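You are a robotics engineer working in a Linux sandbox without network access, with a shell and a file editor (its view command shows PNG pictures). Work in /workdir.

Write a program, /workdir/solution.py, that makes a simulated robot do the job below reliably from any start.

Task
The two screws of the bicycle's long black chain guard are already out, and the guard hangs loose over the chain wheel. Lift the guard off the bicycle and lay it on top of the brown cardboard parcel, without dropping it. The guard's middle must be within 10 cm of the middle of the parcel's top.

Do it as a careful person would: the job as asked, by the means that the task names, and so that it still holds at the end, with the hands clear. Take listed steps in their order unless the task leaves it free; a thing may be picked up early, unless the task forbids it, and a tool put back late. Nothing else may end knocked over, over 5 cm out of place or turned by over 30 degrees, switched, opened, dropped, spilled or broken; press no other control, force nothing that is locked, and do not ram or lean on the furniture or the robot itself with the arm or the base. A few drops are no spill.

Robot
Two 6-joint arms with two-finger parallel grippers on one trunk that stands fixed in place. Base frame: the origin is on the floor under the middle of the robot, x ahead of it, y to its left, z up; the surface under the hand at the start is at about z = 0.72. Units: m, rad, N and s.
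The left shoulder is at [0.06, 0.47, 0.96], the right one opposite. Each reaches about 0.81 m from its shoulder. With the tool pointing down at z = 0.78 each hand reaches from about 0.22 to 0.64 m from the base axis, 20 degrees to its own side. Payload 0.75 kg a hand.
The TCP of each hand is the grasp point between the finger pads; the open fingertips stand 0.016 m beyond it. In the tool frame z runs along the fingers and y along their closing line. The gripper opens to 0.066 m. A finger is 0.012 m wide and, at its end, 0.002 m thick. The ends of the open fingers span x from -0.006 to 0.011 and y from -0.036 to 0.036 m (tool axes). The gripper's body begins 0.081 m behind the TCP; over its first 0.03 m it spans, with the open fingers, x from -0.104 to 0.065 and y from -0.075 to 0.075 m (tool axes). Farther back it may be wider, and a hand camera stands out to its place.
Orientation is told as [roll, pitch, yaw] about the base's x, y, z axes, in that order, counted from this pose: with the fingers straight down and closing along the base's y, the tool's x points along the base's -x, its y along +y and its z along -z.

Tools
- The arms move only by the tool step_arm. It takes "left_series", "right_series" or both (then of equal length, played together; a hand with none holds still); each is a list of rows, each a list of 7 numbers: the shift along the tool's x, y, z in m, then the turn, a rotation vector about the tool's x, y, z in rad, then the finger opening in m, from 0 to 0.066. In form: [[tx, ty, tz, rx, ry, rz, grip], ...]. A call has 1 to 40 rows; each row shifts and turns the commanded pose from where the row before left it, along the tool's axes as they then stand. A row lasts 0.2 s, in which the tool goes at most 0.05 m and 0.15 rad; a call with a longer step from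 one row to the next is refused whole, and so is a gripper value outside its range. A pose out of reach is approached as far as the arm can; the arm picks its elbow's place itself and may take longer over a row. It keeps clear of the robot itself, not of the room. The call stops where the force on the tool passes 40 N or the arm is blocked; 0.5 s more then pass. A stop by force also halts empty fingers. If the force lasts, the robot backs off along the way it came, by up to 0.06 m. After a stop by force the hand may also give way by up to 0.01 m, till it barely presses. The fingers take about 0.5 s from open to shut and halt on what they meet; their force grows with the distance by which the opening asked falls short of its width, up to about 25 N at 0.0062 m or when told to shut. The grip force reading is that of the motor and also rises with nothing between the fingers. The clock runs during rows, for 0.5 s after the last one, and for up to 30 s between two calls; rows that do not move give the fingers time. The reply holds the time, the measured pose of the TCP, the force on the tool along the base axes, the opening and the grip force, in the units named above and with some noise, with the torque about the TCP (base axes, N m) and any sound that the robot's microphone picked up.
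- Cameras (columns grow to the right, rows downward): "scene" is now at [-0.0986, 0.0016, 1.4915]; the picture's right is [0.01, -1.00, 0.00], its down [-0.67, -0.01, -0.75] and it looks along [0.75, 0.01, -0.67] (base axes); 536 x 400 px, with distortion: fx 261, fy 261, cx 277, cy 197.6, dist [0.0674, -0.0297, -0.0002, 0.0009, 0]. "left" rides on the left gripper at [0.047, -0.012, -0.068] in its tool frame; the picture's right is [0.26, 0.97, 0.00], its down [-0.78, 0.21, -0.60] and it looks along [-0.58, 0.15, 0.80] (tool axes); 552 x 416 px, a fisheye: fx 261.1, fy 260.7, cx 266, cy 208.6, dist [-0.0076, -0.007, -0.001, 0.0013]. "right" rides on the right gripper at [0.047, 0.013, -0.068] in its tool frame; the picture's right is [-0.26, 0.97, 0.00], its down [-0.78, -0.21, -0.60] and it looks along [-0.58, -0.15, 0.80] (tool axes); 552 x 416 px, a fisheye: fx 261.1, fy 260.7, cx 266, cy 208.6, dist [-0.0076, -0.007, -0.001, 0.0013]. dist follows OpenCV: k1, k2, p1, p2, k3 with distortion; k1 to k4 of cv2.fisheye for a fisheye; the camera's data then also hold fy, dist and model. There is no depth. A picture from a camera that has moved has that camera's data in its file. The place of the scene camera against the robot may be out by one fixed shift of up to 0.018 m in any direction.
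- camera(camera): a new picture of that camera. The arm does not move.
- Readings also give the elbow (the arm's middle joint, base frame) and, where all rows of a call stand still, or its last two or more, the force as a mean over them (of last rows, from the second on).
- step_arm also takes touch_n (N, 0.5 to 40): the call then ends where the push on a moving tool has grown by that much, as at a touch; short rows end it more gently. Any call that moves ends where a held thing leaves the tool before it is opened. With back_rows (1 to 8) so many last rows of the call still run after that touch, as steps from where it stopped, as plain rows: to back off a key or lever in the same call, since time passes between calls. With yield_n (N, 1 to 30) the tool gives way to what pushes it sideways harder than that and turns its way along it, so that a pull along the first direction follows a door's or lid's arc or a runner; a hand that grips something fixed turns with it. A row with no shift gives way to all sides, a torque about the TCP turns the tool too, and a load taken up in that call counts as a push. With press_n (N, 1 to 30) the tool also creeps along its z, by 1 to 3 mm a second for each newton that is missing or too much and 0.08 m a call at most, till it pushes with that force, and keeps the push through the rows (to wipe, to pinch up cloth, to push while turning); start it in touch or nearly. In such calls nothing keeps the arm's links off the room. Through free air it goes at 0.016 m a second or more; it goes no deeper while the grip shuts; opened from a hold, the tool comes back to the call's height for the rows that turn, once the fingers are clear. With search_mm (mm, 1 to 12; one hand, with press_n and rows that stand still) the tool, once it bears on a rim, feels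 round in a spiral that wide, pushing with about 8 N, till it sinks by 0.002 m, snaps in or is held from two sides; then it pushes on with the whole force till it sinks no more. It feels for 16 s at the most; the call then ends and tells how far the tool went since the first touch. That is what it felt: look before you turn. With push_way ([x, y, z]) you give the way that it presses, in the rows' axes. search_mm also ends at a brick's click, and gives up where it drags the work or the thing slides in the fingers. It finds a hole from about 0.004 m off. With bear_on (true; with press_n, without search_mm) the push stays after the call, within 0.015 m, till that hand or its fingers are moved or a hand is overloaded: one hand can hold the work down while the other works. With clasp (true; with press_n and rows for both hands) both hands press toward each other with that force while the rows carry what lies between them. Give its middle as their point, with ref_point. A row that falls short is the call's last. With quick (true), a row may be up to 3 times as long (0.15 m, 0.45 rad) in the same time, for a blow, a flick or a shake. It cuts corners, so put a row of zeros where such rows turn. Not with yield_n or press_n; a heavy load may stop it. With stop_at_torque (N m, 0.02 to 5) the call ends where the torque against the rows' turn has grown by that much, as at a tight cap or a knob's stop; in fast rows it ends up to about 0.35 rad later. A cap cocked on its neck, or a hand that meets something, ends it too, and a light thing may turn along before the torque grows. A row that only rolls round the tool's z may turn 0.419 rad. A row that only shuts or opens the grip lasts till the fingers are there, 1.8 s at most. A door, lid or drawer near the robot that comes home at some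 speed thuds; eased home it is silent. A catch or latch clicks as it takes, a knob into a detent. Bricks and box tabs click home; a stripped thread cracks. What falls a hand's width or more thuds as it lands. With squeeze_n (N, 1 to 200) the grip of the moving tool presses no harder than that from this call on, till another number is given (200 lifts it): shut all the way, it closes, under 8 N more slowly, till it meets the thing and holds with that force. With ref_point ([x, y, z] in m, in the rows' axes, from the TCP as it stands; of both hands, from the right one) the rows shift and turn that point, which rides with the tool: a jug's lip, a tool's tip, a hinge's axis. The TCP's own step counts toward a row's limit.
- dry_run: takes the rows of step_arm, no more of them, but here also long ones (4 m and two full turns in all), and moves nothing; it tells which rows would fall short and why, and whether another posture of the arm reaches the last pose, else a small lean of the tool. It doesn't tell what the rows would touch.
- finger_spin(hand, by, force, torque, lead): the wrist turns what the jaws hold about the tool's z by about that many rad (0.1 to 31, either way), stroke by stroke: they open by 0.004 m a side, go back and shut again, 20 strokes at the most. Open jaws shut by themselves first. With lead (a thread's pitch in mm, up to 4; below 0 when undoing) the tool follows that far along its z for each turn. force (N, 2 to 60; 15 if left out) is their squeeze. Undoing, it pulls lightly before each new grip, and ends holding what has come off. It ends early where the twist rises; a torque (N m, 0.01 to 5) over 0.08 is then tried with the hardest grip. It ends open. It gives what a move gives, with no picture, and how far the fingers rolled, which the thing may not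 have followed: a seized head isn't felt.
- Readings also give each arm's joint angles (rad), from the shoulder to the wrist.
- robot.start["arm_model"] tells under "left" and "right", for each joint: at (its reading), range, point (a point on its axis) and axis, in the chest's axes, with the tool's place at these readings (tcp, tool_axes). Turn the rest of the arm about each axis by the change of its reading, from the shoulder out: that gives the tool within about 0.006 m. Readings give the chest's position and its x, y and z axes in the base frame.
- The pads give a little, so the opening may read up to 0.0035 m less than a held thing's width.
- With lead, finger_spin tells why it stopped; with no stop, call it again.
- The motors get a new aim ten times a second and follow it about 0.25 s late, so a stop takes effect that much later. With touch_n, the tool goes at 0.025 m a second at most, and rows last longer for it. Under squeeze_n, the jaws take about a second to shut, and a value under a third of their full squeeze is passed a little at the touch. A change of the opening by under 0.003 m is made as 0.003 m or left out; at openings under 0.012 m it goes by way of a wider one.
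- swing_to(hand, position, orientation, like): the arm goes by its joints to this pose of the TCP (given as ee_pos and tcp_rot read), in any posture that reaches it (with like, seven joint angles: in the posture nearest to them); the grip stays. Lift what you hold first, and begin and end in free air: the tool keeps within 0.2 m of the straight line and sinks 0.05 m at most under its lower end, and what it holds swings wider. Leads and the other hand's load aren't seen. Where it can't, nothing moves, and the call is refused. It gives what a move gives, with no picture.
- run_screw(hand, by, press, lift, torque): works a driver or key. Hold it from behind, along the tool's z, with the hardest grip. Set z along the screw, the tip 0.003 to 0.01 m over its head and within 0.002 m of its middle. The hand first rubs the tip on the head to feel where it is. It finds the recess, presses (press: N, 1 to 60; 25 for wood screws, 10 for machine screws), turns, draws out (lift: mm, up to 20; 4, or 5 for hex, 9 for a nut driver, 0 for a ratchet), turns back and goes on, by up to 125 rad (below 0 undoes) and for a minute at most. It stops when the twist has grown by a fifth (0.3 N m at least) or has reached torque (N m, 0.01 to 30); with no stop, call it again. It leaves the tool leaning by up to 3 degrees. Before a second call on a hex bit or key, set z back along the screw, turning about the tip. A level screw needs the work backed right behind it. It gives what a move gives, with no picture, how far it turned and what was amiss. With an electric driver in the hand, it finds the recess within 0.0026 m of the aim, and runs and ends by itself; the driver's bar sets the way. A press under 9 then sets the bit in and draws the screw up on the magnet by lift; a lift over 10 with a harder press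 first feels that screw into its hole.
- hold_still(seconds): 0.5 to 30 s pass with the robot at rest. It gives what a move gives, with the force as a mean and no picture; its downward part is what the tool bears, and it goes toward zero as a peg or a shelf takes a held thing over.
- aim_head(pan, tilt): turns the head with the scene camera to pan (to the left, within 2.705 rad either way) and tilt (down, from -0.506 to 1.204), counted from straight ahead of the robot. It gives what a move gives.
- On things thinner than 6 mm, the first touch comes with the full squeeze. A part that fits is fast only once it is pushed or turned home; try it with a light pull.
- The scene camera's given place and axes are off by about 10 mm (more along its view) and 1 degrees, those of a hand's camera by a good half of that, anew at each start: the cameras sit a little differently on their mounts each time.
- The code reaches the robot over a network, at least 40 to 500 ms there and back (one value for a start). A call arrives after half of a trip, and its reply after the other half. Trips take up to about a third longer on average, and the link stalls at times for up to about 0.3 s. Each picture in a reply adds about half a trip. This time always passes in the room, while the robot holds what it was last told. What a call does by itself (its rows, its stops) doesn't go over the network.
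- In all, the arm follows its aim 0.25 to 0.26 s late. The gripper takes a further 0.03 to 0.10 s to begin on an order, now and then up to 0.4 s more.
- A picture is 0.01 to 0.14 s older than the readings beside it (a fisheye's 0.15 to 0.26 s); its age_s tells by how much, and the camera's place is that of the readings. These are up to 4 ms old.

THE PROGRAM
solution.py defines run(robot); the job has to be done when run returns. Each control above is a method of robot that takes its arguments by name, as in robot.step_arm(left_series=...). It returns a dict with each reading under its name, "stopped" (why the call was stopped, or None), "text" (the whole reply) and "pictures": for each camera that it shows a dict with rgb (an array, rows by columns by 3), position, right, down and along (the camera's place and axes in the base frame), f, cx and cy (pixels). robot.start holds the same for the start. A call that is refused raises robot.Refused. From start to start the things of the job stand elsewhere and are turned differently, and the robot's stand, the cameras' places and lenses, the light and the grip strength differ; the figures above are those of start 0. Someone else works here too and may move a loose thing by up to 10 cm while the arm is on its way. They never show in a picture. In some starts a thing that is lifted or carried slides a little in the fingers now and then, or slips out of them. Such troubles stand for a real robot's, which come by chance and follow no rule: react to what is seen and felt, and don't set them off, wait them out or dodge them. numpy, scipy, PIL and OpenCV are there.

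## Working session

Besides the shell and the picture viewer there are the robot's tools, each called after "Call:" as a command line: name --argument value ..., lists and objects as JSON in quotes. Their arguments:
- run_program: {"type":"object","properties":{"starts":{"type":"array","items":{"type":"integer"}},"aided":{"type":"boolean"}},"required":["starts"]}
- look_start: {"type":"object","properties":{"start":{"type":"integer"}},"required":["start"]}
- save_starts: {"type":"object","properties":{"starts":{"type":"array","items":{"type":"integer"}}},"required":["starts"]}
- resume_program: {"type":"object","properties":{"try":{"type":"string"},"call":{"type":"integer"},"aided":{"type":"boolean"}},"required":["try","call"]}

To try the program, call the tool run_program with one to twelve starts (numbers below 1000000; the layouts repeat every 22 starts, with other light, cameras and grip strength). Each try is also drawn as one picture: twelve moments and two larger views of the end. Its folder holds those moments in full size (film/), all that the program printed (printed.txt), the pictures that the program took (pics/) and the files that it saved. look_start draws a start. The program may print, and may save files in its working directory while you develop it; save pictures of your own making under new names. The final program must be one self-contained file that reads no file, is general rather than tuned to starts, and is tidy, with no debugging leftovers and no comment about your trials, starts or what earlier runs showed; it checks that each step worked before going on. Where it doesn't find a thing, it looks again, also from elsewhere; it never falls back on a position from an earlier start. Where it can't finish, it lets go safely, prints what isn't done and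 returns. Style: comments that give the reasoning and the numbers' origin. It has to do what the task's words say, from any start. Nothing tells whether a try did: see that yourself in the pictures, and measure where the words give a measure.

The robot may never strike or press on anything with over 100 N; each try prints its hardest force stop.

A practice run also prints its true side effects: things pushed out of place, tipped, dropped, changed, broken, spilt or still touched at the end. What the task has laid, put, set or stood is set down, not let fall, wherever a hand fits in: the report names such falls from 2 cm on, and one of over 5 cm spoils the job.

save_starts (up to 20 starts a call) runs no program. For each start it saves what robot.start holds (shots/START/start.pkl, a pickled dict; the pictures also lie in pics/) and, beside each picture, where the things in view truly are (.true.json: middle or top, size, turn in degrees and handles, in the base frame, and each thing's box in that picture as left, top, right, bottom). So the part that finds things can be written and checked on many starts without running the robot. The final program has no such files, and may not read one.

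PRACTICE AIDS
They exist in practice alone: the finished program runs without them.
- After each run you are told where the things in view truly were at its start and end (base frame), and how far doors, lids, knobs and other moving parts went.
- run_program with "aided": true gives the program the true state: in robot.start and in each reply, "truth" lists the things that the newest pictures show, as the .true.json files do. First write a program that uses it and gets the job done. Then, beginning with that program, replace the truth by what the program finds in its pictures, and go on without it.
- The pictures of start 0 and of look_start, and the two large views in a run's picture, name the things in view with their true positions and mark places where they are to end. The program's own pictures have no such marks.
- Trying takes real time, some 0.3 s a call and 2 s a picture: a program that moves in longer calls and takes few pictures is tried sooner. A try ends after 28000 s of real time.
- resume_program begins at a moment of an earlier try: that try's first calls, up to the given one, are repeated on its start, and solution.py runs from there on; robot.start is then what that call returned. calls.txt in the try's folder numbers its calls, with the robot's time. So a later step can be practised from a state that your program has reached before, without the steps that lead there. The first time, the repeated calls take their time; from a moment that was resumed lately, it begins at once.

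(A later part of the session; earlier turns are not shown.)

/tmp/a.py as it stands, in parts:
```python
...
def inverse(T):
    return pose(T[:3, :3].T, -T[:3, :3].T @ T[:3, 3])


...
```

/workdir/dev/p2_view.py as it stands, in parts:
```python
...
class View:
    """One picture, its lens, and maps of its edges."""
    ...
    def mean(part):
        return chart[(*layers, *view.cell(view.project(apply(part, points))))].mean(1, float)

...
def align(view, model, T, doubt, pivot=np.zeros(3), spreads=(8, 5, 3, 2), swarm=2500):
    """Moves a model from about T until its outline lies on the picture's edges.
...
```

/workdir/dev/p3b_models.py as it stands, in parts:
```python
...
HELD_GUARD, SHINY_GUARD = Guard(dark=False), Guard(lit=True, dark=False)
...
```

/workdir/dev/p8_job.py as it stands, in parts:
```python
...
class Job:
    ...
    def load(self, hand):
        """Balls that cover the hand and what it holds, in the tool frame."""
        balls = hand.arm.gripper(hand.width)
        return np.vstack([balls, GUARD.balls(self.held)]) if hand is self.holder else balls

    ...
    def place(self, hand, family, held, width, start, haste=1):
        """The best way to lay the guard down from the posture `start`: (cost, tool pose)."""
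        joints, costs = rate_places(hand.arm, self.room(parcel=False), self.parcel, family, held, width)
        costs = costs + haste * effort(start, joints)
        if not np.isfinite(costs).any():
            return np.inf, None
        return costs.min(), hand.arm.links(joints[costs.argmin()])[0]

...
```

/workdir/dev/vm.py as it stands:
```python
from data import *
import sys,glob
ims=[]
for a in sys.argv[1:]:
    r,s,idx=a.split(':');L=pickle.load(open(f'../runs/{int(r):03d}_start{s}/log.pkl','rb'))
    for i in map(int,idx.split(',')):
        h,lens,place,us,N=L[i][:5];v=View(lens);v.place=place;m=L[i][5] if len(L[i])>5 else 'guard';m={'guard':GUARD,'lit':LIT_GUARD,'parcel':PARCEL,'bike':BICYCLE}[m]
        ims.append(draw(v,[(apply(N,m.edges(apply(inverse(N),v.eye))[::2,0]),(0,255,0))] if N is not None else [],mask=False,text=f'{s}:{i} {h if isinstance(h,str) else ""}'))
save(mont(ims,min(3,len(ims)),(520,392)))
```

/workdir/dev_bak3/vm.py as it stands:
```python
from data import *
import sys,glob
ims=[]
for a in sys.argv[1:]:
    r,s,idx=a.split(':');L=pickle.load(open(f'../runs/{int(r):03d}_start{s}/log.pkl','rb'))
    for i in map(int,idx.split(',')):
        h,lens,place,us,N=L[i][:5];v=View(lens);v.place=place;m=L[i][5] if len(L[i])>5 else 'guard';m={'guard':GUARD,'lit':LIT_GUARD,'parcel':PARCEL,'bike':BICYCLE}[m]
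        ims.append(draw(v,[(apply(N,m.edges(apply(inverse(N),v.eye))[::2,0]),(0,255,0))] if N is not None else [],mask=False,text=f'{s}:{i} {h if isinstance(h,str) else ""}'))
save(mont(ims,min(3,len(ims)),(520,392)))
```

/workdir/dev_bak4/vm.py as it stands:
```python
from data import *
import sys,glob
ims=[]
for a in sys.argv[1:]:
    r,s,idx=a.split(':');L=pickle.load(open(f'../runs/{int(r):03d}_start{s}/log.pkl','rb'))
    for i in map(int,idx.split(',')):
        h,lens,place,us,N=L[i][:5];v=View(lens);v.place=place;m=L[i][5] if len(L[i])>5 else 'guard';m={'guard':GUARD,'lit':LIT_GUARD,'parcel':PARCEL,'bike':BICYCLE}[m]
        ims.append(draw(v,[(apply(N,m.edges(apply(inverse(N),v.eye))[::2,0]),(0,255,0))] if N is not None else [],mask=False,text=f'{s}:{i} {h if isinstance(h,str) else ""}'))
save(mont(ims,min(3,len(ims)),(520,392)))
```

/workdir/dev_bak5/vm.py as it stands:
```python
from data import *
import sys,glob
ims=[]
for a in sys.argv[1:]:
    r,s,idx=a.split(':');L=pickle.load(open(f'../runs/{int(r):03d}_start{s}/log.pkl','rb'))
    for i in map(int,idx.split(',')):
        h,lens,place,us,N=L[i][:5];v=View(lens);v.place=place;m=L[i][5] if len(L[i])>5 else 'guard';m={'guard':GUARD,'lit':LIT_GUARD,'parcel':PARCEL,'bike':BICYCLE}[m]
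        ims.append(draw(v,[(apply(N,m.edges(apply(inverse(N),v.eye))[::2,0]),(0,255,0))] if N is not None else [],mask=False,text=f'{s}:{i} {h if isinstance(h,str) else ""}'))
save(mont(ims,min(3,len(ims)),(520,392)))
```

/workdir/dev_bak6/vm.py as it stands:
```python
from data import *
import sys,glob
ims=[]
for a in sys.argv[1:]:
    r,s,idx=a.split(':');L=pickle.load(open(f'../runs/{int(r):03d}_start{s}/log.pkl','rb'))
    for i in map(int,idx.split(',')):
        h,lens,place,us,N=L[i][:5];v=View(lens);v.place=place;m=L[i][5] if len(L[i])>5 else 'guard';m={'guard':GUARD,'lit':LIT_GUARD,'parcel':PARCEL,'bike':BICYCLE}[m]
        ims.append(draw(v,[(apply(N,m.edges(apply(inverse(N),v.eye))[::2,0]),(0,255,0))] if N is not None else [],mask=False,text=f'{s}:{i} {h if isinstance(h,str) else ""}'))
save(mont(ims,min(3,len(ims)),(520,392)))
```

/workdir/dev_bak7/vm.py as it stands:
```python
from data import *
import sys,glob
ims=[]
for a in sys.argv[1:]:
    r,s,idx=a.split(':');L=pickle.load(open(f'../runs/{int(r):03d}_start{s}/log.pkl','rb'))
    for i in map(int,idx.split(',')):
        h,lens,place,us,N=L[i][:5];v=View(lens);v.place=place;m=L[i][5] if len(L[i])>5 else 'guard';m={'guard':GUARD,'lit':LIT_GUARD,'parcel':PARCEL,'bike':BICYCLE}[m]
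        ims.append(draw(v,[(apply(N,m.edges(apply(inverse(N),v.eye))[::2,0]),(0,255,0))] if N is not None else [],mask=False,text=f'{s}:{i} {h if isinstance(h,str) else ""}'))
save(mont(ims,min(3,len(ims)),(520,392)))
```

View /workdir/runs/137_start1134/film.png

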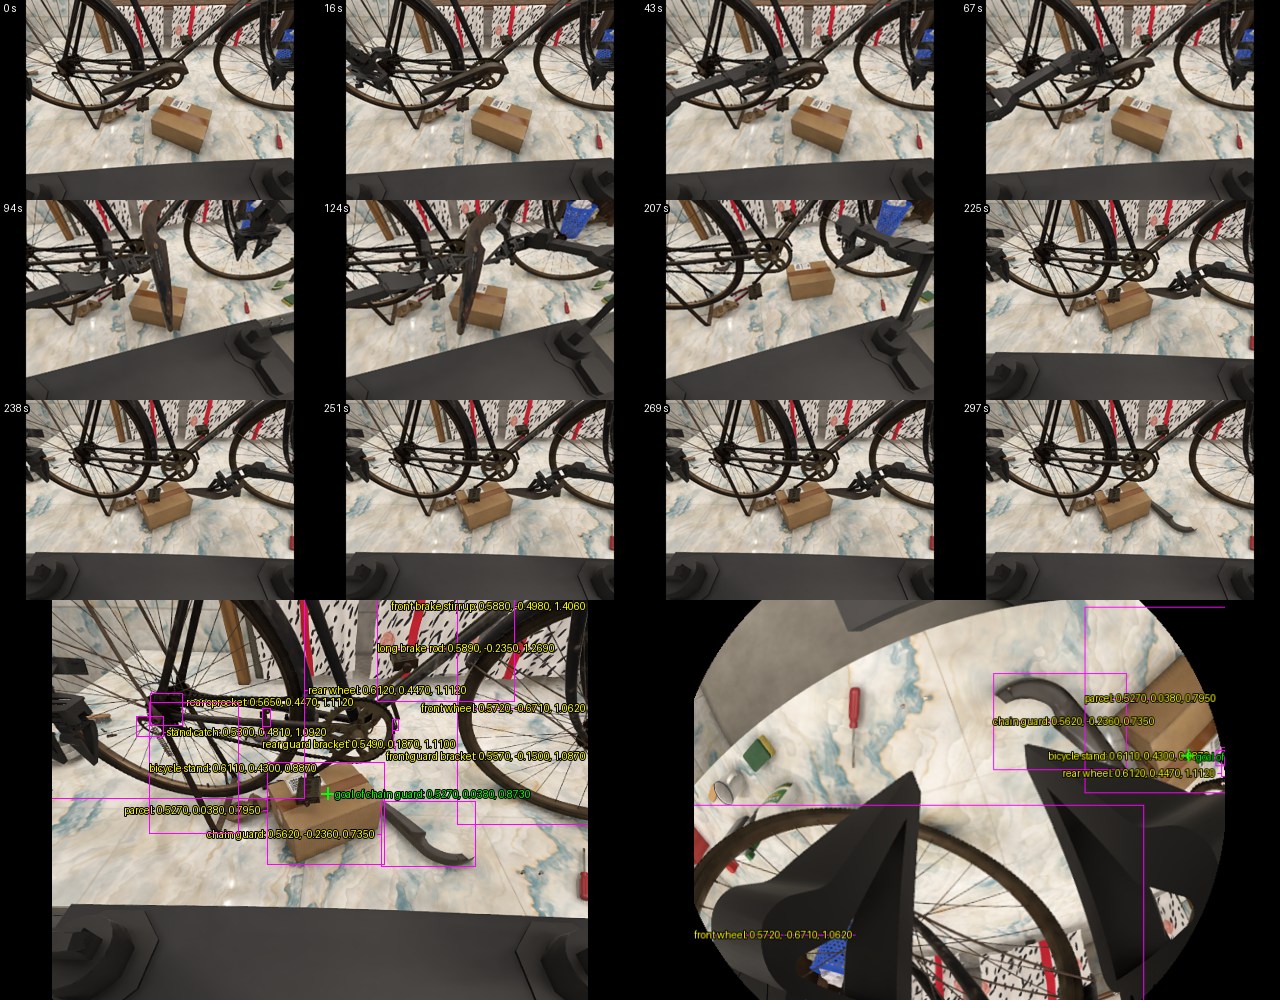

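```bash
cd /workdir/dev; python3 vm.py 137:1134:7,10,11,12,13,14; sed -n 38,68p ../runs/137_start1134/calls.txt | tr '\n' ';'
```

```text
38 80.9 s camera;39 94.0 s step_arm;40 95.4 s hold_still;41 95.7 s camera;42 98.4 s step_arm;43 102.5 s step_arm;44 103.9 s hold_still;45 104.2 s camera;46 108.6 s step_arm;47 110.0 s hold_still;48 110.3 s camera;49 117.0 s step_arm;50 118.4 s hold_still;51 118.8 s camera;52 124.2 s step_arm;53 125.9 s step_arm;54 128.0 s step_arm;55 130.1 s step_arm;56 133.2 s step_arm;57 134.5 s hold_still;58 134.9 s camera;59 145.7 s step_arm;60 177.2 s step_arm;61 183.0 s step_arm;62 184.3 s aim_head;63 184.7 s camera;64 207.0 s step_arm;65 213.1 s step_arm;66 214.5 s aim_head;67 214.8 s camera;68 216.5 s camera;
```

View /workdir/pics/a.jpg

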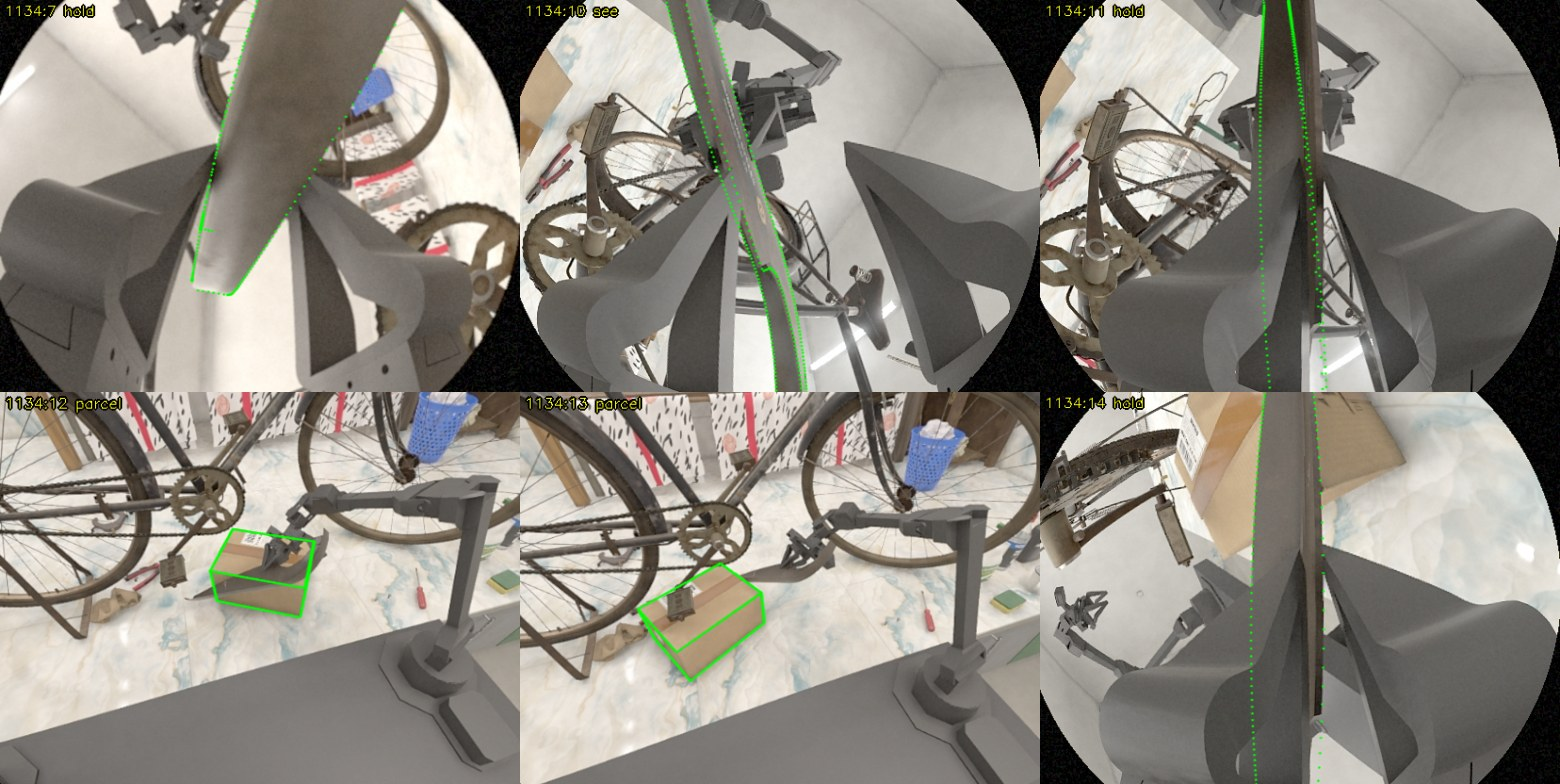

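```bash
cd /workdir/dev; python3 - <<'E'
import glob,re,numpy as np
n={};lo=[];sw=[]
for f in sorted(glob.glob('../runs/*/dbg.txt')):
    r=int(f.split('/')[2][:3])
    if r<95: continue
    st='?';num=None;k=0
    for l in open(f):
        if l.startswith('pick'): st='pick'+l.split()[2];k=0
        if l.startswith('meet'): st='meet';num=int(l.split()[2])
        if l.startswith('shut') and st=='meet': st='taken';k=0;w=float(l.split()[1])
        if l.startswith('place'): st='hover' if st[0]!='t' and st!='hoverT' else 'hoverT'
        m=re.match(r'\[(\d+)\] hold (\S+) (\S+) z(\S+)',l)
        if m:
            s=float(m[2]);n.setdefault(st,[]).append(s)
            z=list(map(int,m[4].split(',')));a=round(np.degrees(np.arctan2(z[0],z[1])))
            if s<=.6: lo.append((f.split('/')[2],m[1],st,s))
            if st=='taken': sw.append([f.split('/')[2][-4:],round(w*1000,1),(num-4)*10,a,s])
            if st=='hoverT' and len(sw[-1])==5: sw[-1]+=[a,s]
for k,v in n.items(): print(k,len(v),np.percentile(v,[0,10,50]).round(2))
print(lo)
for s in sw: print(*s,end=' | ')
E
python3 - <<'E'
import sys;sys.path.insert(0,'/workdir/dev')
import os;os.chdir('/workdir/dev')
from data import *
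L=pickle.load(open('../runs/137_start1134/log.pkl','rb'))
def V(i):
    v=View(L[i][1]);v.place,v.usable=L[i][2],L[i][3];return v
a,b=V(11),V(16)
T=a.place@inverse(b.place)@L[16][4]
print(align(a,HELD_GUARD,T,[.001]*3+[.01]*3)[1], a.usable.mean(), b.usable.mean())
E
```

```text
pickE 71 [0.53 0.71 0.77]
hover 46 [0.61 0.77 0.88]
meet 39 [0.64 0.7  0.82]
taken 39 [0.33 0.45 0.61]
hoverT 47 [0.76 0.84 0.94]
pickF 19 [0.62 0.78 0.9 ]
? 2 [0.74 0.74 0.74]
[('096_start603', '11', 'taken', 0.58), ('096_start608', '10', 'taken', 0.55), ('097_start611', '9', 'taken', 0.33), ('097_start612', '11', 'taken', 0.59), ('097_start620', '11', 'taken', 0.58), ('109_start9', '5', 'pickE', 0.53), ('111_start799', '11', 'taken', 0.52), ('111_start821', '11', 'taken', 0.44), ('112_start843', '15', 'taken', 0.55), ('113_start861', '10', 'taken', 0.57), ('113_start863', '5', 'pickE', 0.59), ('113_start865', '11', 'taken', 0.45), ('114_start887', '11', 'taken', 0.45), ('118_start1112', '9', 'taken', 0.57), ('137_start1134', '5', 'pickE', 0.56), ('137_start1134', '11', 'taken', 0.47), ('137_start1135', '11', 'taken', 0.6), ('137_start1139', '10', 'taken', 0.58), ('137_start1140', '11', 'taken', 0.49), ('137_start1141', '11', 'taken', 0.45), ('137_start1142', '10', 'taken', 0.35)]
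t603 2.7 0 -3 0.58 -3 0.96 | t605 2.5 10 9 0.84 9 0.76 | t606 2.5 -10 -11 0.61 -16 0.86 | t608 2.6 10 10 0.55 10 0.84 | t611 2.6 0 -1 0.33 -2 0.97 | t612 2.7 0 -3 0.59 -5 0.99 | t613 2.7 20 19 0.65 18 1.0 | t614 2.6 0 -2 0.7 -2 0.94 | t617 2.6 10 9 0.75 10 0.97 | t619 2.7 -10 -12 0.66 -18 0.88 | t620 2.6 0 -3 0.58 -2 0.98 | t614 2.6 0 -2 0.74 -7 0.79 | t636 2.6 -10 -12 0.76 -12 0.94 | t641 2.5 0 -3 0.76 -2 0.96 | t614 2.6 0 -3 0.84 -3 0.94 | t619 2.7 -10 -11 0.68 -17 0.83 | t625 2.7 -10 -12 0.64 -12 0.85 | t636 2.6 0 -3 0.69 -3 0.93 | t290 2.7 -10 -12 0.61 -16 0.81 | t293 2.8 0 0 0.61 0 1.0 | rt53 2.7 -10 -12 0.69 -12 0.96 | art9 2.7 -10 -13 0.62 -14 0.83 | t777 2.6 10 8 0.89 9 0.98 | t799 2.7 0 2 0.52 2 1.0 | t821 2.6 0 -3 0.44 0 1.0 | t843 2.7 0 -1 0.55 3 0.91 | t843 2.7 0 -1 0.61 -1 0.95 | t861 2.7 0 -2 0.57 -2 0.97 | t865 2.7 0 0 0.45 3 1.0 | t877 2.7 20 16 0.82 14 0.89 | t883 2.8 -10 -15 0.62 -16 0.9 | t887 2.7 0 -1 0.45 0 1.0 | 1112 2.9 0 -26 0.57 -2 0.99 | 1134 7.1 -10 -57 0.47 -41 0.87 | 1135 2.7 -10 -12 0.6 -12 0.97 | 1139 2.7 0 1 0.58 0 0.97 | 1140 2.7 0 -3 0.49 -2 0.93 | 1141 3.0 0 -1 0.45 0 0.99 | 1142 2.5 -10 -10 0.35 -14 0.94 | 0.46483516483516485 0.4387498258082497 0.4889823717948718
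```

```bash
cd /workdir/dev && wc -l p*.py && cat p8_job.py
```

```text
   16 p0_doc.py
   91 p1_geom.py
  253 p2_view.py
  129 p3_models.py
  112 p3b_models.py
  212 p4_arm.py
  165 p5_find.py
  138 p6_hand.py
  197 p7_plan.py
  493 p8_job.py
   24 pl.py
    7 pm.py
   18 pr.py
 1855 total


# ---------------------------------------------------------------- the job

class Job:
    """What is known of the scene, and the steps that change it."""

    HEAD = np.array([-0.1, 0, 1.49])        # about where the head camera is, however it is turned
    # How far a pose may be out (m, rad): as the head sees it, and as a hand camera last did.
    ROUGH, FINE = [0.018] * 3 + [0.05] * 3, [0.003] * 3 + [0.01] * 3
    # Room to leave on the way (m): the first covers the cameras' and the arm's 15 mm each.
    MARGINS = 0.033, 0.022, 0.012

    def __init__(self, robot):
        self.robot = robot
        self.hands = [Hand(robot, side) for side in HANDS]
        self.bicycle = self.parcel = self.guard = None
        self.crank = Bicycle.PEDAL
        self.holder = self.family = self.held = None    # who has the guard, how, and its pose there
        self.before = None                              # a picture with the guard still hanging
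        self.tried = []                                 # the hand and posture of each earlier pick
        self.offset = np.zeros(3)                       # the head camera's error, once it is known

    def other(self, hand):
        return self.hands[hand is self.hands[0]]

    def load(self, hand):
        """Balls that cover the hand and what it holds, in the tool frame."""
        balls = hand.arm.gripper(hand.width)
        return np.vstack([balls, GUARD.balls(self.held)]) if hand is self.holder else balls

    def bulk(self, hand):
        """Balls that cover the whole arm and what it holds, in the base frame."""
        return np.column_stack(hand.arm.balls(hand.q, self.load(hand)))

    def room(self, hand=None, parcel=True):
        """The obstacles for a hand; with no hand, only those that stay where they are."""
        balls = [BICYCLE.balls(self.bicycle, self.crank)]
        if hand:
            balls += [self.bulk(self.other(hand))] + ([] if self.holder else [GUARD.balls(self.guard)])
        return Room(np.vstack(balls), [PARCEL.box(self.parcel)] if parcel else [])

    def hangs(self):
        """Whether the guard is upright at the chain wheel."""
        there = inverse(self.bicycle @ Bicycle.HANGING) @ self.guard
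        return not self.holder and np.linalg.norm(there[:3, 3]) < 0.08 and there[1, 1] > 0.8

    def laid(self):
        """Whether the guard lies on the parcel; 8 of the 10 cm allowed leave room for error."""
        there, eye = inverse(self.parcel) @ self.guard, apply(inverse(self.parcel), self.HEAD)
        # The head is least sure of distance, so the middle is taken 1 cm above the top instead.
        middle = eye + (there[:3, 3] - eye) * (0.01 - eye[2]) / (there[2, 3] - eye[2])
        # Face up it slopes like a roof; face down it is level, unless something else props it up.
        settled = there[2, 2] > 0.8 or there[2, 2] < -0.96
        return np.linalg.norm(middle[:2]) < 0.08 and abs(there[2, 3]) < 0.045 and settled

    # ---- looking

    def overview(self, towards=None):
        """A head-camera picture with the robot itself masked."""
        if towards is not None:
            x, y, z = towards - self.HEAD
            tilt = np.clip(np.arctan2(-z, np.hypot(x, y)), -0.4, 1.1)       # within the neck's range
            self.robot.aim_head(pan=float(np.arctan2(y, x)), tilt=float(tilt))
        view = View(self.robot.camera(camera="scene")["pictures"]["scene"])
        view.place = shifted(view.place, self.offset)
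        for hand in self.hands:
            view.hide_balls(self.bulk(hand) + [0, 0, 0, 0.015])
        plate = np.array([[x, y, 0.9] for x in (0.02, 0.17) for y in np.linspace(-0.58, 0.58, 9)])
        view.hide(plate, 3)
        return view

    def close_view(self, hand):
        """A hand-camera picture with the other arm masked, but not what that holds."""
        view, other = hand.look(), self.other(hand)
        balls = np.column_stack(other.arm.balls(other.q, other.arm.gripper(other.width)))
        view.hide_balls(balls + [0, 0, 0, 0.004])
        return view

    def bicycle_moved(self, view):
        """Looks for the bicycle. Returns whether it is not where it was."""
        seen = find_bicycle(view, self.bicycle)
        if seen is self.bicycle:
            return False
        # No hand can be inside it, so the head errs at least by the shift that leaves both clear.
        errors = standing(*[np.linspace(-0.048, 0.048, 25)] * 2, [0])[:, None, :3, 3]
        balls = np.vstack([self.bulk(hand) for hand in self.hands])
        gaps = (Room(BICYCLE.balls(seen)).gap(balls[:, :3] - errors) - balls[:, 3]).min(1)
        error = errors[(np.linalg.norm(errors[:, 0], axis=1) + 10 * np.maximum(-0.004 - gaps, 0)).argmin(), 0]
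        self.offset, view.place, seen = self.offset + error, shifted(view.place, error), shifted(seen, error)
        if self.guard is not None and self.hangs():
            self.guard = seen @ Bicycle.HANGING
        self.bicycle, self.before = seen, None
        return True

    def survey(self):
        """Finds the bicycle, the parcel and the loose guard, turning the head if need be."""
        parcel, found = None, []
        first = None if self.guard is None else self.guard[:3, 3]
        for towards in (first, [0.55, 0, 0.9], [0.45, -0.4, 0.9], [0.45, 0.4, 0.9]):
            view = self.overview(None if towards is None else np.array(towards))
            self.bicycle_moved(view)
            parcel = find_parcel(view) if parcel is None else parcel
            if self.bicycle is not None and parcel is not None:
                found.append((*find_guard(view, self.bicycle, parcel, self.guard, self.before), view))
                view.fields.clear()         # the picture is kept, but its edge maps are large
                if found[-1][0] > 1.38:
                    break
        score, guard, view = max(found, key=lambda find: find[0], default=(0, None, None))
        if score < 1.15:
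            raise Setback("the bicycle, the parcel or the guard is not to be seen")
        self.parcel, self.guard = parcel, guard
        DBG.survey(self, view, score)
        if self.hangs():
            self.before = view
        # A guard that has come down has quite likely turned the crank, so less proof is needed.
        self.crank = find_crank(view, self.bicycle, guard, self.crank, 0.9 if self.hangs() else 0.3)
        DBG.say('crank', round(np.degrees(self.crank)))

    def correct_head(self, error, bicycle_error):
        """Shifts the head camera's place, and the bicycle that was found with it."""
        self.offset, self.bicycle = self.offset + error, shifted(self.bicycle, bicycle_error)
        if self.before is not None:
            self.before.place = shifted(self.before.place, error)

    def sight(self, hand, doubt, pivot):
        """Corrects the guard's pose by a hand-camera picture. Returns how far it was out."""
        view, hangs, start, fit = self.close_view(hand), self.hangs(), self.guard, align
        if not hangs and doubt is not self.FINE:
            if self.holder or start[2, 2] > -0.96:
                fit = partial(align_turned, axis=X)
            else:       # from above a roll looks like a change of height, but face down it lies level
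                start = nudged(start, np.r_[0, 0, 0, start[2, 1], 0, 0], Guard.WEIGHT)
        # Off the bicycle it may look black, or mirror the ceiling's light.
        models = [LIT_GUARD] if hangs else [GUARD, SHINY_GUARD]
        seen, support = max((fit(view, model, start, doubt, pivot) for model in models), key=lambda f: f[1])
        DBG.fit('see', hand, view, seen, support, 'lit' if hangs else 'guard')
        if support < (0.5 if doubt is self.FINE else 0.6):
            return np.inf
        error, self.guard = apply(seen, pivot) - apply(self.guard, pivot), seen
        if hangs:       # the hand's measure is good to millimetres, the head's to centimetres
            self.correct_head(error, apply(seen, pivot) - apply(self.bicycle @ Bicycle.HANGING, pivot))
        elif self.family is None:       # lying, half of the error is the head's fit and not its place
            self.correct_head(error / 2, error / 2)
        return np.linalg.norm(error)

    def check_grip(self):
        """Makes sure that the guard is still between the fingers."""
        if not self.holder.holds:
            self.holder = None
            raise Setback("the guard has left the hand")

    def check_hold(self):
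        """Measures where the guard sits in the fingers."""
        hand = self.holder
        view = self.close_view(hand)
        self.guard = hand.tool @ self.held
        self.check_grip()
        # It can slide along the pads and swing about the closing line, but hardly otherwise.
        pivot, line = inverse(self.held)[:3, 3], np.abs(self.held[1, :3])
        doubt = np.r_[0.005 - 0.003 * line, 0.035 + 0.08 * line]
        seen, support = align_turned(view, HELD_GUARD, self.guard, doubt, pivot, self.held[1, :3])
        DBG.fit('hold', hand, view, seen, support)
        if support > 0.55:
            self.guard, self.held = seen, inverse(hand.tool) @ seen

    # ---- moving

    def expect(self, stopped):
        """Makes sure that a move ran to its end."""
        if stopped:
            raise Setback("the arm stopped: " + stopped)

    def route(self, hand, joints):
        """A way round the obstacles to these joint angles, and paces that suit its width."""
        arm, room, load = hand.arm, self.room(hand), self.load(hand)
        for margin in () if np.isnan(joints).any() else self.MARGINS:
            way = find_way(arm, room, load, hand.q, joints, margin)
            if way is not None:
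                most = Hand.STEADY if hand is self.holder else Hand.FAST
                gaps = room.clearance(arm, way[1:], load)
                return way[1:], np.interp(gaps, [0.015, 0.05], [Hand.SLOW, most])
        raise Setback("there is no free way for the arm")

    def travel(self, hand, joints, watchful=False):
        """Takes a hand to these joint angles; if watchful, with an eye on the bicycle."""
        for attempt in range(4):
            start, (way, paces) = hand.tool, self.route(hand, joints)
            for leg in np.array_split(np.arange(len(way)), min(3, len(way)) if watchful else 1):
                stopped = hand.follow(way[leg], 1.5 * Hand.SLOW if attempt else paces[leg])
                if watchful and self.bicycle_moved(self.overview()):
                    raise Setback("the bicycle has been moved")
                if stopped:
                    break
            if not hand.dragged(stopped, start, attempt):
                break
        self.expect(stopped)

    def withdraw(self, hand):
        """Opens an empty hand, draws it back along its fingers and takes it out of the way."""
        if np.abs(hand.q - hand.home).max() > 0.1:
            if hand.opening == 0:
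                hand.grip(self.family.opening)
            room, load = self.room(hand), self.load(hand)
            if room.clearance(hand.arm, hand.q, load) < 0.02:
                hand.slide(backed(hand.tool, 0.07), 2 * Hand.SLOW)
            costs = tight(room.clearance(hand.arm, Arm.RESTS, load), 0, 0.06)
            hand.home = Arm.RESTS[(costs + np.abs(Arm.RESTS[:, :2] - [0, -0.34]).sum(1) / 4).argmin()]
            self.travel(hand, hand.home)

    def grasp(self, hand, family, number, doubt):
        """Closes in on the guard under the hand camera's eye and takes hold of it."""
        tool, (first, *later) = family.tools[number], family.looks[:, number]
        hand.grip(Hand.OPEN)        # so that the fingers hide least of the guard
        # The bicycle may be moved meanwhile, but false alarms must not use up every round.
        watchful = not self.holder and len(self.tried) < 4
        self.travel(hand, hand.arm.solve(self.guard @ first), watchful)
        for _ in range(4):
            out = self.sight(hand, doubt, tool[:3, 3])
            if out < 0.012:
                break
            doubt = doubt if np.isinf(out) else doubt * np.repeat([0.5, 1], 3)
            self.expect(hand.settle(backed(self.guard @ first, 0.02 * np.isinf(out))))
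        else:
            raise Setback("the guard is not where the hand expected it")
        hand.opening = family.opening
        for look in later:
            if family is not EDGE and not self.holder:      # lying anywhere, it may have the parcel beside it
                self.travel(hand, hand.arm.solve(self.guard @ look))
            self.expect(hand.settle(self.guard @ look))
            # Only beside the chain wheel is it so tight that each of these looks has to succeed.
            if self.sight(hand, self.FINE, tool[:3, 3]) > 0.012 and family is EDGE:
                raise Setback("the guard is not where the hand expected it")
        self.expect(hand.settle(self.guard @ tool))
        DBG.step(self, hand, self.guard @ tool, 'in ')
        hand.grip(0, 15 if self.hangs() else 200)
        DBG.say('shut', hand.width)
        if not family.widths[0] < hand.width < family.widths[1]:
            hand.grip(family.opening)
            raise Setback("the fingers missed the guard")
        self.holder, self.family, self.held = hand, family, family.held[number]

    def place(self, hand, family, held, width, start, haste=1):
        """The best way to lay the guard down from the posture `start`: (cost, tool pose)."""
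        joints, costs = rate_places(hand.arm, self.room(parcel=False), self.parcel, family, held, width)
        costs = costs + haste * effort(start, joints)
        if not np.isfinite(costs).any():
            return np.inf, None
        return costs.min(), hand.arm.links(joints[costs.argmin()])[0]

    def relay(self, hand):
        """What it costs this hand to pass the guard on and have the other one lay it down."""
        other = self.other(hand)
        return 1.8 + self.place(other, BELLY, BELLY.held[BELLY.costs.argmin()], 0.003, other.q)[0]

    def parcel_moved(self, by):
        """Looks at the parcel again. Returns whether it is more than `by` from where it was."""
        view = self.overview(self.parcel[:3, 3])
        seen = find_parcel(view)
        DBG.fit('parcel', None, view, seen if seen is not None else self.parcel, seen is not None, 'parcel')
        moved = seen is not None and np.linalg.norm(seen[:2, 3] - self.parcel[:2, 3]) > by
        if moved:
            self.parcel = seen
        return moved

    # ---- the steps

    def pick(self):
        """Takes the guard with the hand that does it best, the way to the parcel counted in."""
        options, hangs, room = [], self.hangs(), self.room()
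        out = unhooking(self.guard, self.bicycle) if hangs else [0.03 * Z]
        relays = {hand: self.relay(hand) for hand in self.hands}
        for hand, family in product(self.hands, [EDGE] if hangs else [FLANGE, BELLY]):
            tools = self.guard @ family.tools
            joints = hand.arm.solve(tools)
            stages = np.stack([*self.guard @ family.looks, tools, *(shifted(tools, by) for by in out)])
            costs = family.costs + 0.5 * effort(hand.q, joints)
            costs += rate_way_in(hand.arm, self.room(hand), stages, -0.008, 0.02)
            # A grasp that has failed before gives way to a different one.
            costs += sum(np.abs(joints - q).max(1) < 0.3 for earlier, q in self.tried if earlier is hand)
            if not hangs:       # the fingertips need room too; the head's centimetre is allowed for
                tips = apply(tools, [[0.003, side * family.opening / 2, 0.017] for side in (1, -1)])
                sunk = max(TABLE - apply(self.guard, GUARD.body)[:, 2].min(), 0)
                costs += tight(room.gap(tips).min(1) + sunk, -0.008, 0.005)
            # Grasps that differ in posture are weighed for as long as one could still win.
            while costs.min() + 0.5 < min((option[0] for option in options), default=np.inf):
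                number = costs.argmin()
                later, _ = self.place(hand, family, family.held[number], 0.03, joints[number])
                options.append((costs[number] + 0.5 * min(later, relays[hand], 20), hand, family, number))
                costs[np.abs(joints - joints[number]).max(1) < 0.25] = np.inf
        if not options:
            raise Setback("no hand can get at the guard")
        _, hand, family, number = min(options, key=lambda option: option[0])
        DBG.say('pick', hand.side, 'EFB'[[EDGE, FLANGE, BELLY].index(family)], number, np.round([o[0] for o in options], 1))
        self.tried.append((hand, hand.arm.solve(self.guard @ family.tools[number])))
        self.grasp(hand, family, number, self.ROUGH)
        if hangs:
            self.unhook(hand)
        else:
            self.lift(hand)

    def lift(self, hand):
        """Raises a guard that was lying: straight up, or aslant where that gains room."""
        self.expect(hand.slide(shifted(hand.tool, 0.03 * Z), Hand.SLOW))
        goals = shifted(hand.tool, [[x, y, 0.03] for x, y in product((0, -0.06, 0.06), repeat=2)])
        gaps = self.room(hand).clearance(hand.arm, hand.arm.solve(goals), self.load(hand))
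        self.expect(hand.slide(goals[np.minimum(gaps, 0.035).argmax()], 2 * Hand.SLOW))

    def roll_in(self, hand, steps):
        """Rolls the hand towards the bicycle, as far as there is room. Returns the tool's pose then.

        Gripped askew, the guard jams between the crank and the chain wheel, and the fingers slide
        up it; 10 degrees less askew, it comes along. The fingers went in well tilted off the chain,
        but now that they are shut, 31 degrees are enough.
        """
        start = hand.tool
        spare = np.arccos(abs(start[:3, 1] @ self.bicycle[:3, 1])) - np.radians(31)
        angles = np.linspace(0, np.clip(spare, 0, np.radians(10)), 6)
        goals = pose(about(self.guard[:3, 0], -angles) @ start[:3, :3], start[:3, 3])
        stages = np.stack([goals, *(shifted(goals, by) for by in steps)])
        goal = goals[(rate_way_in(hand.arm, self.room(hand), stages, -0.008, 0.02) - angles / 0.08).argmin()]
        DBG.say('roll', np.degrees(spare).round(), np.degrees(np.linalg.norm(turn_of(goal[:3, :3].T @ start[:3, :3]))).round(), np.round(rate_way_in(hand.arm, self.room(hand), stages, -0.008, 0.02), 1))
        hand.slide(goal, Hand.SLOW)
        DBG.step(self, hand, goal, hand.reply['stopped'])
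        return goal

    def square_up(self, hand):
        """Rolls the hand until the fingers lie flat on the guard. Returns the tool's pose then."""
        start = hand.tool
        for angle in np.radians([8, 12, 16, 19, 22, 25]):
            # The inner finger rolls over the chain, some 23 mm above the rim.
            goal = pose(about(self.guard[:3, 0], -angle) @ start[:3, :3],
                        start[:3, 3] - 0.023 * angle * self.bicycle[:3, 1])
            hand.slide(goal, Hand.SLOW)
            DBG.step(self, hand, goal, hand.reply['stopped'])
            if hand.width < 0.032:
                break
        return goal

    def heave(self, hand, goal):
        """Raises the guard to a pose, aiming higher while friction holds it back.

        The soft arm follows sideways more readily than upward: if it went on outward too early,
        it would drag the guard against the crank and turn that.
        """
        for extra in 0, 0.012:
            self.check_grip()
            stopped = hand.slide(shifted(goal, extra * Z), Hand.SLOW)
            DBG.step(self, hand, goal, stopped)
            if hand.tool[2, 3] > goal[2, 3] - 0.009:
                break
        return stopped

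    def unhook(self, hand):
        """Lifts the guard off the bicycle."""
        grasped, steps = hand.tool, unhooking(self.guard, self.bicycle)
        if inverse(self.held)[0, 3] < 0.09:
            way = shifted(self.roll_in(hand, steps), steps)
            raised = way[0]
            hand.settle(raised, 0.008)      # in the light grip it pivots about its nose
            DBG.step(self, hand, raised, hand.reply['stopped'])
            hand.grip(0)
        else:                               # so near the nose there is no lever for that
            hand.grip(0)
            raised = self.square_up(hand)
            way = shifted(raised, steps[1:] - 0.6 * steps[0])
        for more in np.outer([0, 0.008], self.bicycle[:3, 0] + Z):
            for goal in way:
                stopped = self.heave(hand, shifted(goal, more))
            # Held by the bicycle it sits askew in the fingers; once free, they shut to its 30 mm.
            if not stopped and hand.width < 0.034:
                return
        for goal in raised, grasped:
            hand.slide(goal, Hand.SLOW)
        self.holder = None
        raise Setback("the guard did not come free")

    def hand_over(self):
        """Passes the guard in mid-air to the other hand, which takes it by the belly."""
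        giver, taker, family = self.holder, self.other(self.holder), self.family
        cost, joints, number = best_meeting(giver, taker, self.room(), self.bicycle, self.held)
        if np.isinf(cost):
            raise Setback("the hands cannot meet")
        DBG.say('meet', round(cost, 1), number, np.round(giver.arm.links(joints)[0] @ self.held, 2)[:3].T.tolist())
        self.travel(giver, joints)
        self.check_hold()
        # Each hand is up to 6 degrees and 25 mm from where it is read.
        self.grasp(taker, BELLY, number, [0.02] * 3 + [0.11] * 3)
        giver.grip(family.opening)
        self.expect(giver.slide(backed(giver.tool, 0.07), 2 * Hand.SLOW))
        self.check_hold()
        self.withdraw(giver)

    def carry(self):
        """Brings the guard over the parcel; the other hand takes over if it does that far better."""
        hand = self.holder
        cost, goal = self.place(hand, self.family, self.held, hand.width, hand.q)
        DBG.say('cost', round(cost, 1))
        if self.family is not BELLY and cost > self.relay(hand):
            self.hand_over()
            return self.carry()
        if goal is None:
            raise Setback("the parcel is out of reach")
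        DBG.place(self, goal, cost)
        self.travel(hand, hand.arm.solve(shifted(goal, HOVER * Z)))

    def lay(self):
        """Carries the guard over the parcel, sets it down and slips the fingers out."""
        self.check_hold()
        self.parcel_moved(by=0)
        for _ in range(3):
            self.carry()
            if not self.parcel_moved(by=0.025):     # a hand that half hides it can shift the fit by 2 cm
                break
        hand = self.holder
        self.check_hold()
        _, goal = self.place(hand, self.family, self.held, hand.width, hand.q, haste=4)
        if goal is None:
            raise Setback("the parcel is out of reach")
        DBG.place(self, goal, _)
        self.travel(hand, hand.arm.solve(shifted(goal, 0.04 * Z)))
        self.expect(hand.settle(shifted(goal, 0.025 * Z)))
        stopped = hand.slide(shifted(goal, -0.004 * Z), Hand.SLOW)      # a little low, so that it bears
        DBG.step(self, hand, goal, stopped)
        if stopped and hand.tool[2, 3] > goal[2, 3] + 0.015:            # let go there, it would fall
            raise Setback("the guard did not come down on the parcel")
        self.let_go(hand)

    def let_go(self, hand):
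        """Slips the fingers out; the hand rises only when the guard has stayed behind."""
        self.guard, self.holder, hand.opening = hand.tool @ self.held, None, self.family.release
        opened, tipped, clear = leaving(hand.tool, self.family, hand.width)
        out = clear[:3, 3] - tipped[:3, 3]
        hand.slide(opened, Hand.SLOW)
        for lower in (0, 0.004, 0.008, 0.012):
            hand.slide(shifted(tipped, -lower * Z), Hand.SLOW)
            DBG.step(self, hand, tipped, hand.reply['stopped'])
            hand.slide(shifted(hand.tool, out), Hand.SLOW)
            DBG.step(self, hand, clear, hand.reply['stopped'])
            view = self.close_view(hand)
            seen, support = align(view, HELD_GUARD, shifted(self.guard, out),
                                  [0.008] * 3 + [0.12, 0.06, 0.06], inverse(self.held)[:3, 3])
            pads = [[0.003, side * hand.width / 2, z] for side in (1, -1) for z in (-0.01, 0, 0.01)]
            gap = cKDTree(apply(seen, GUARD.sheet[:, 0])).query(apply(hand.tool, pads))[0].min()
            DBG.fit('left', hand, view, seen, support)
            DBG.say('gap', round(gap, 3))
            if support < 0.6 or gap > 0.009:        # the picture shows no guard lying on a pad
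                break
        hand.slide(shifted(hand.tool, 0.08 * Z), Hand.STEADY)
        DBG.step(self, hand, hand.tool, None)

    def advance(self):
        """One round from whatever state things are in. Returns whether the job is done."""
        if self.bicycle is not None:
            self.bicycle_moved(self.overview())
        for hand in self.hands:
            if hand is not self.holder:
                self.withdraw(hand)
        if not self.holder:
            self.survey()
            if self.laid():
                return True
            self.pick()
        self.lay()
        return False

    def give_up(self):
        """Lowers a guard that is still held until it meets something, lets go and draws back."""
        hand, self.holder = self.holder, None
        if hand:
            depths = np.arange(0, hand.tool[2, 3] - TABLE, 0.01)
            hand.send(shifted(hand.aim, -np.outer(depths, Z)), touch_n=15)
            self.guard = hand.tool @ self.held
        for hand in self.hands:
            self.withdraw(hand)


def run(robot):
    """Does the job, or lets go safely and prints what is not done."""
    job = Job(robot)
    for _ in range(10):     # the job takes two rounds, and a guard that slips out up to three more
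        try:
            if job.advance():
                print("The guard lies on the parcel.")
                return
        except (Setback, robot.Refused) as why:
            print("Setback:", why)
            DBG.say("SETBACK", why)
    try:
        job.give_up()
    except (Setback, robot.Refused) as why:
        print("A hand stays where it is:", why)
    print("Not done: the guard was not seen lying on the parcel.")
```

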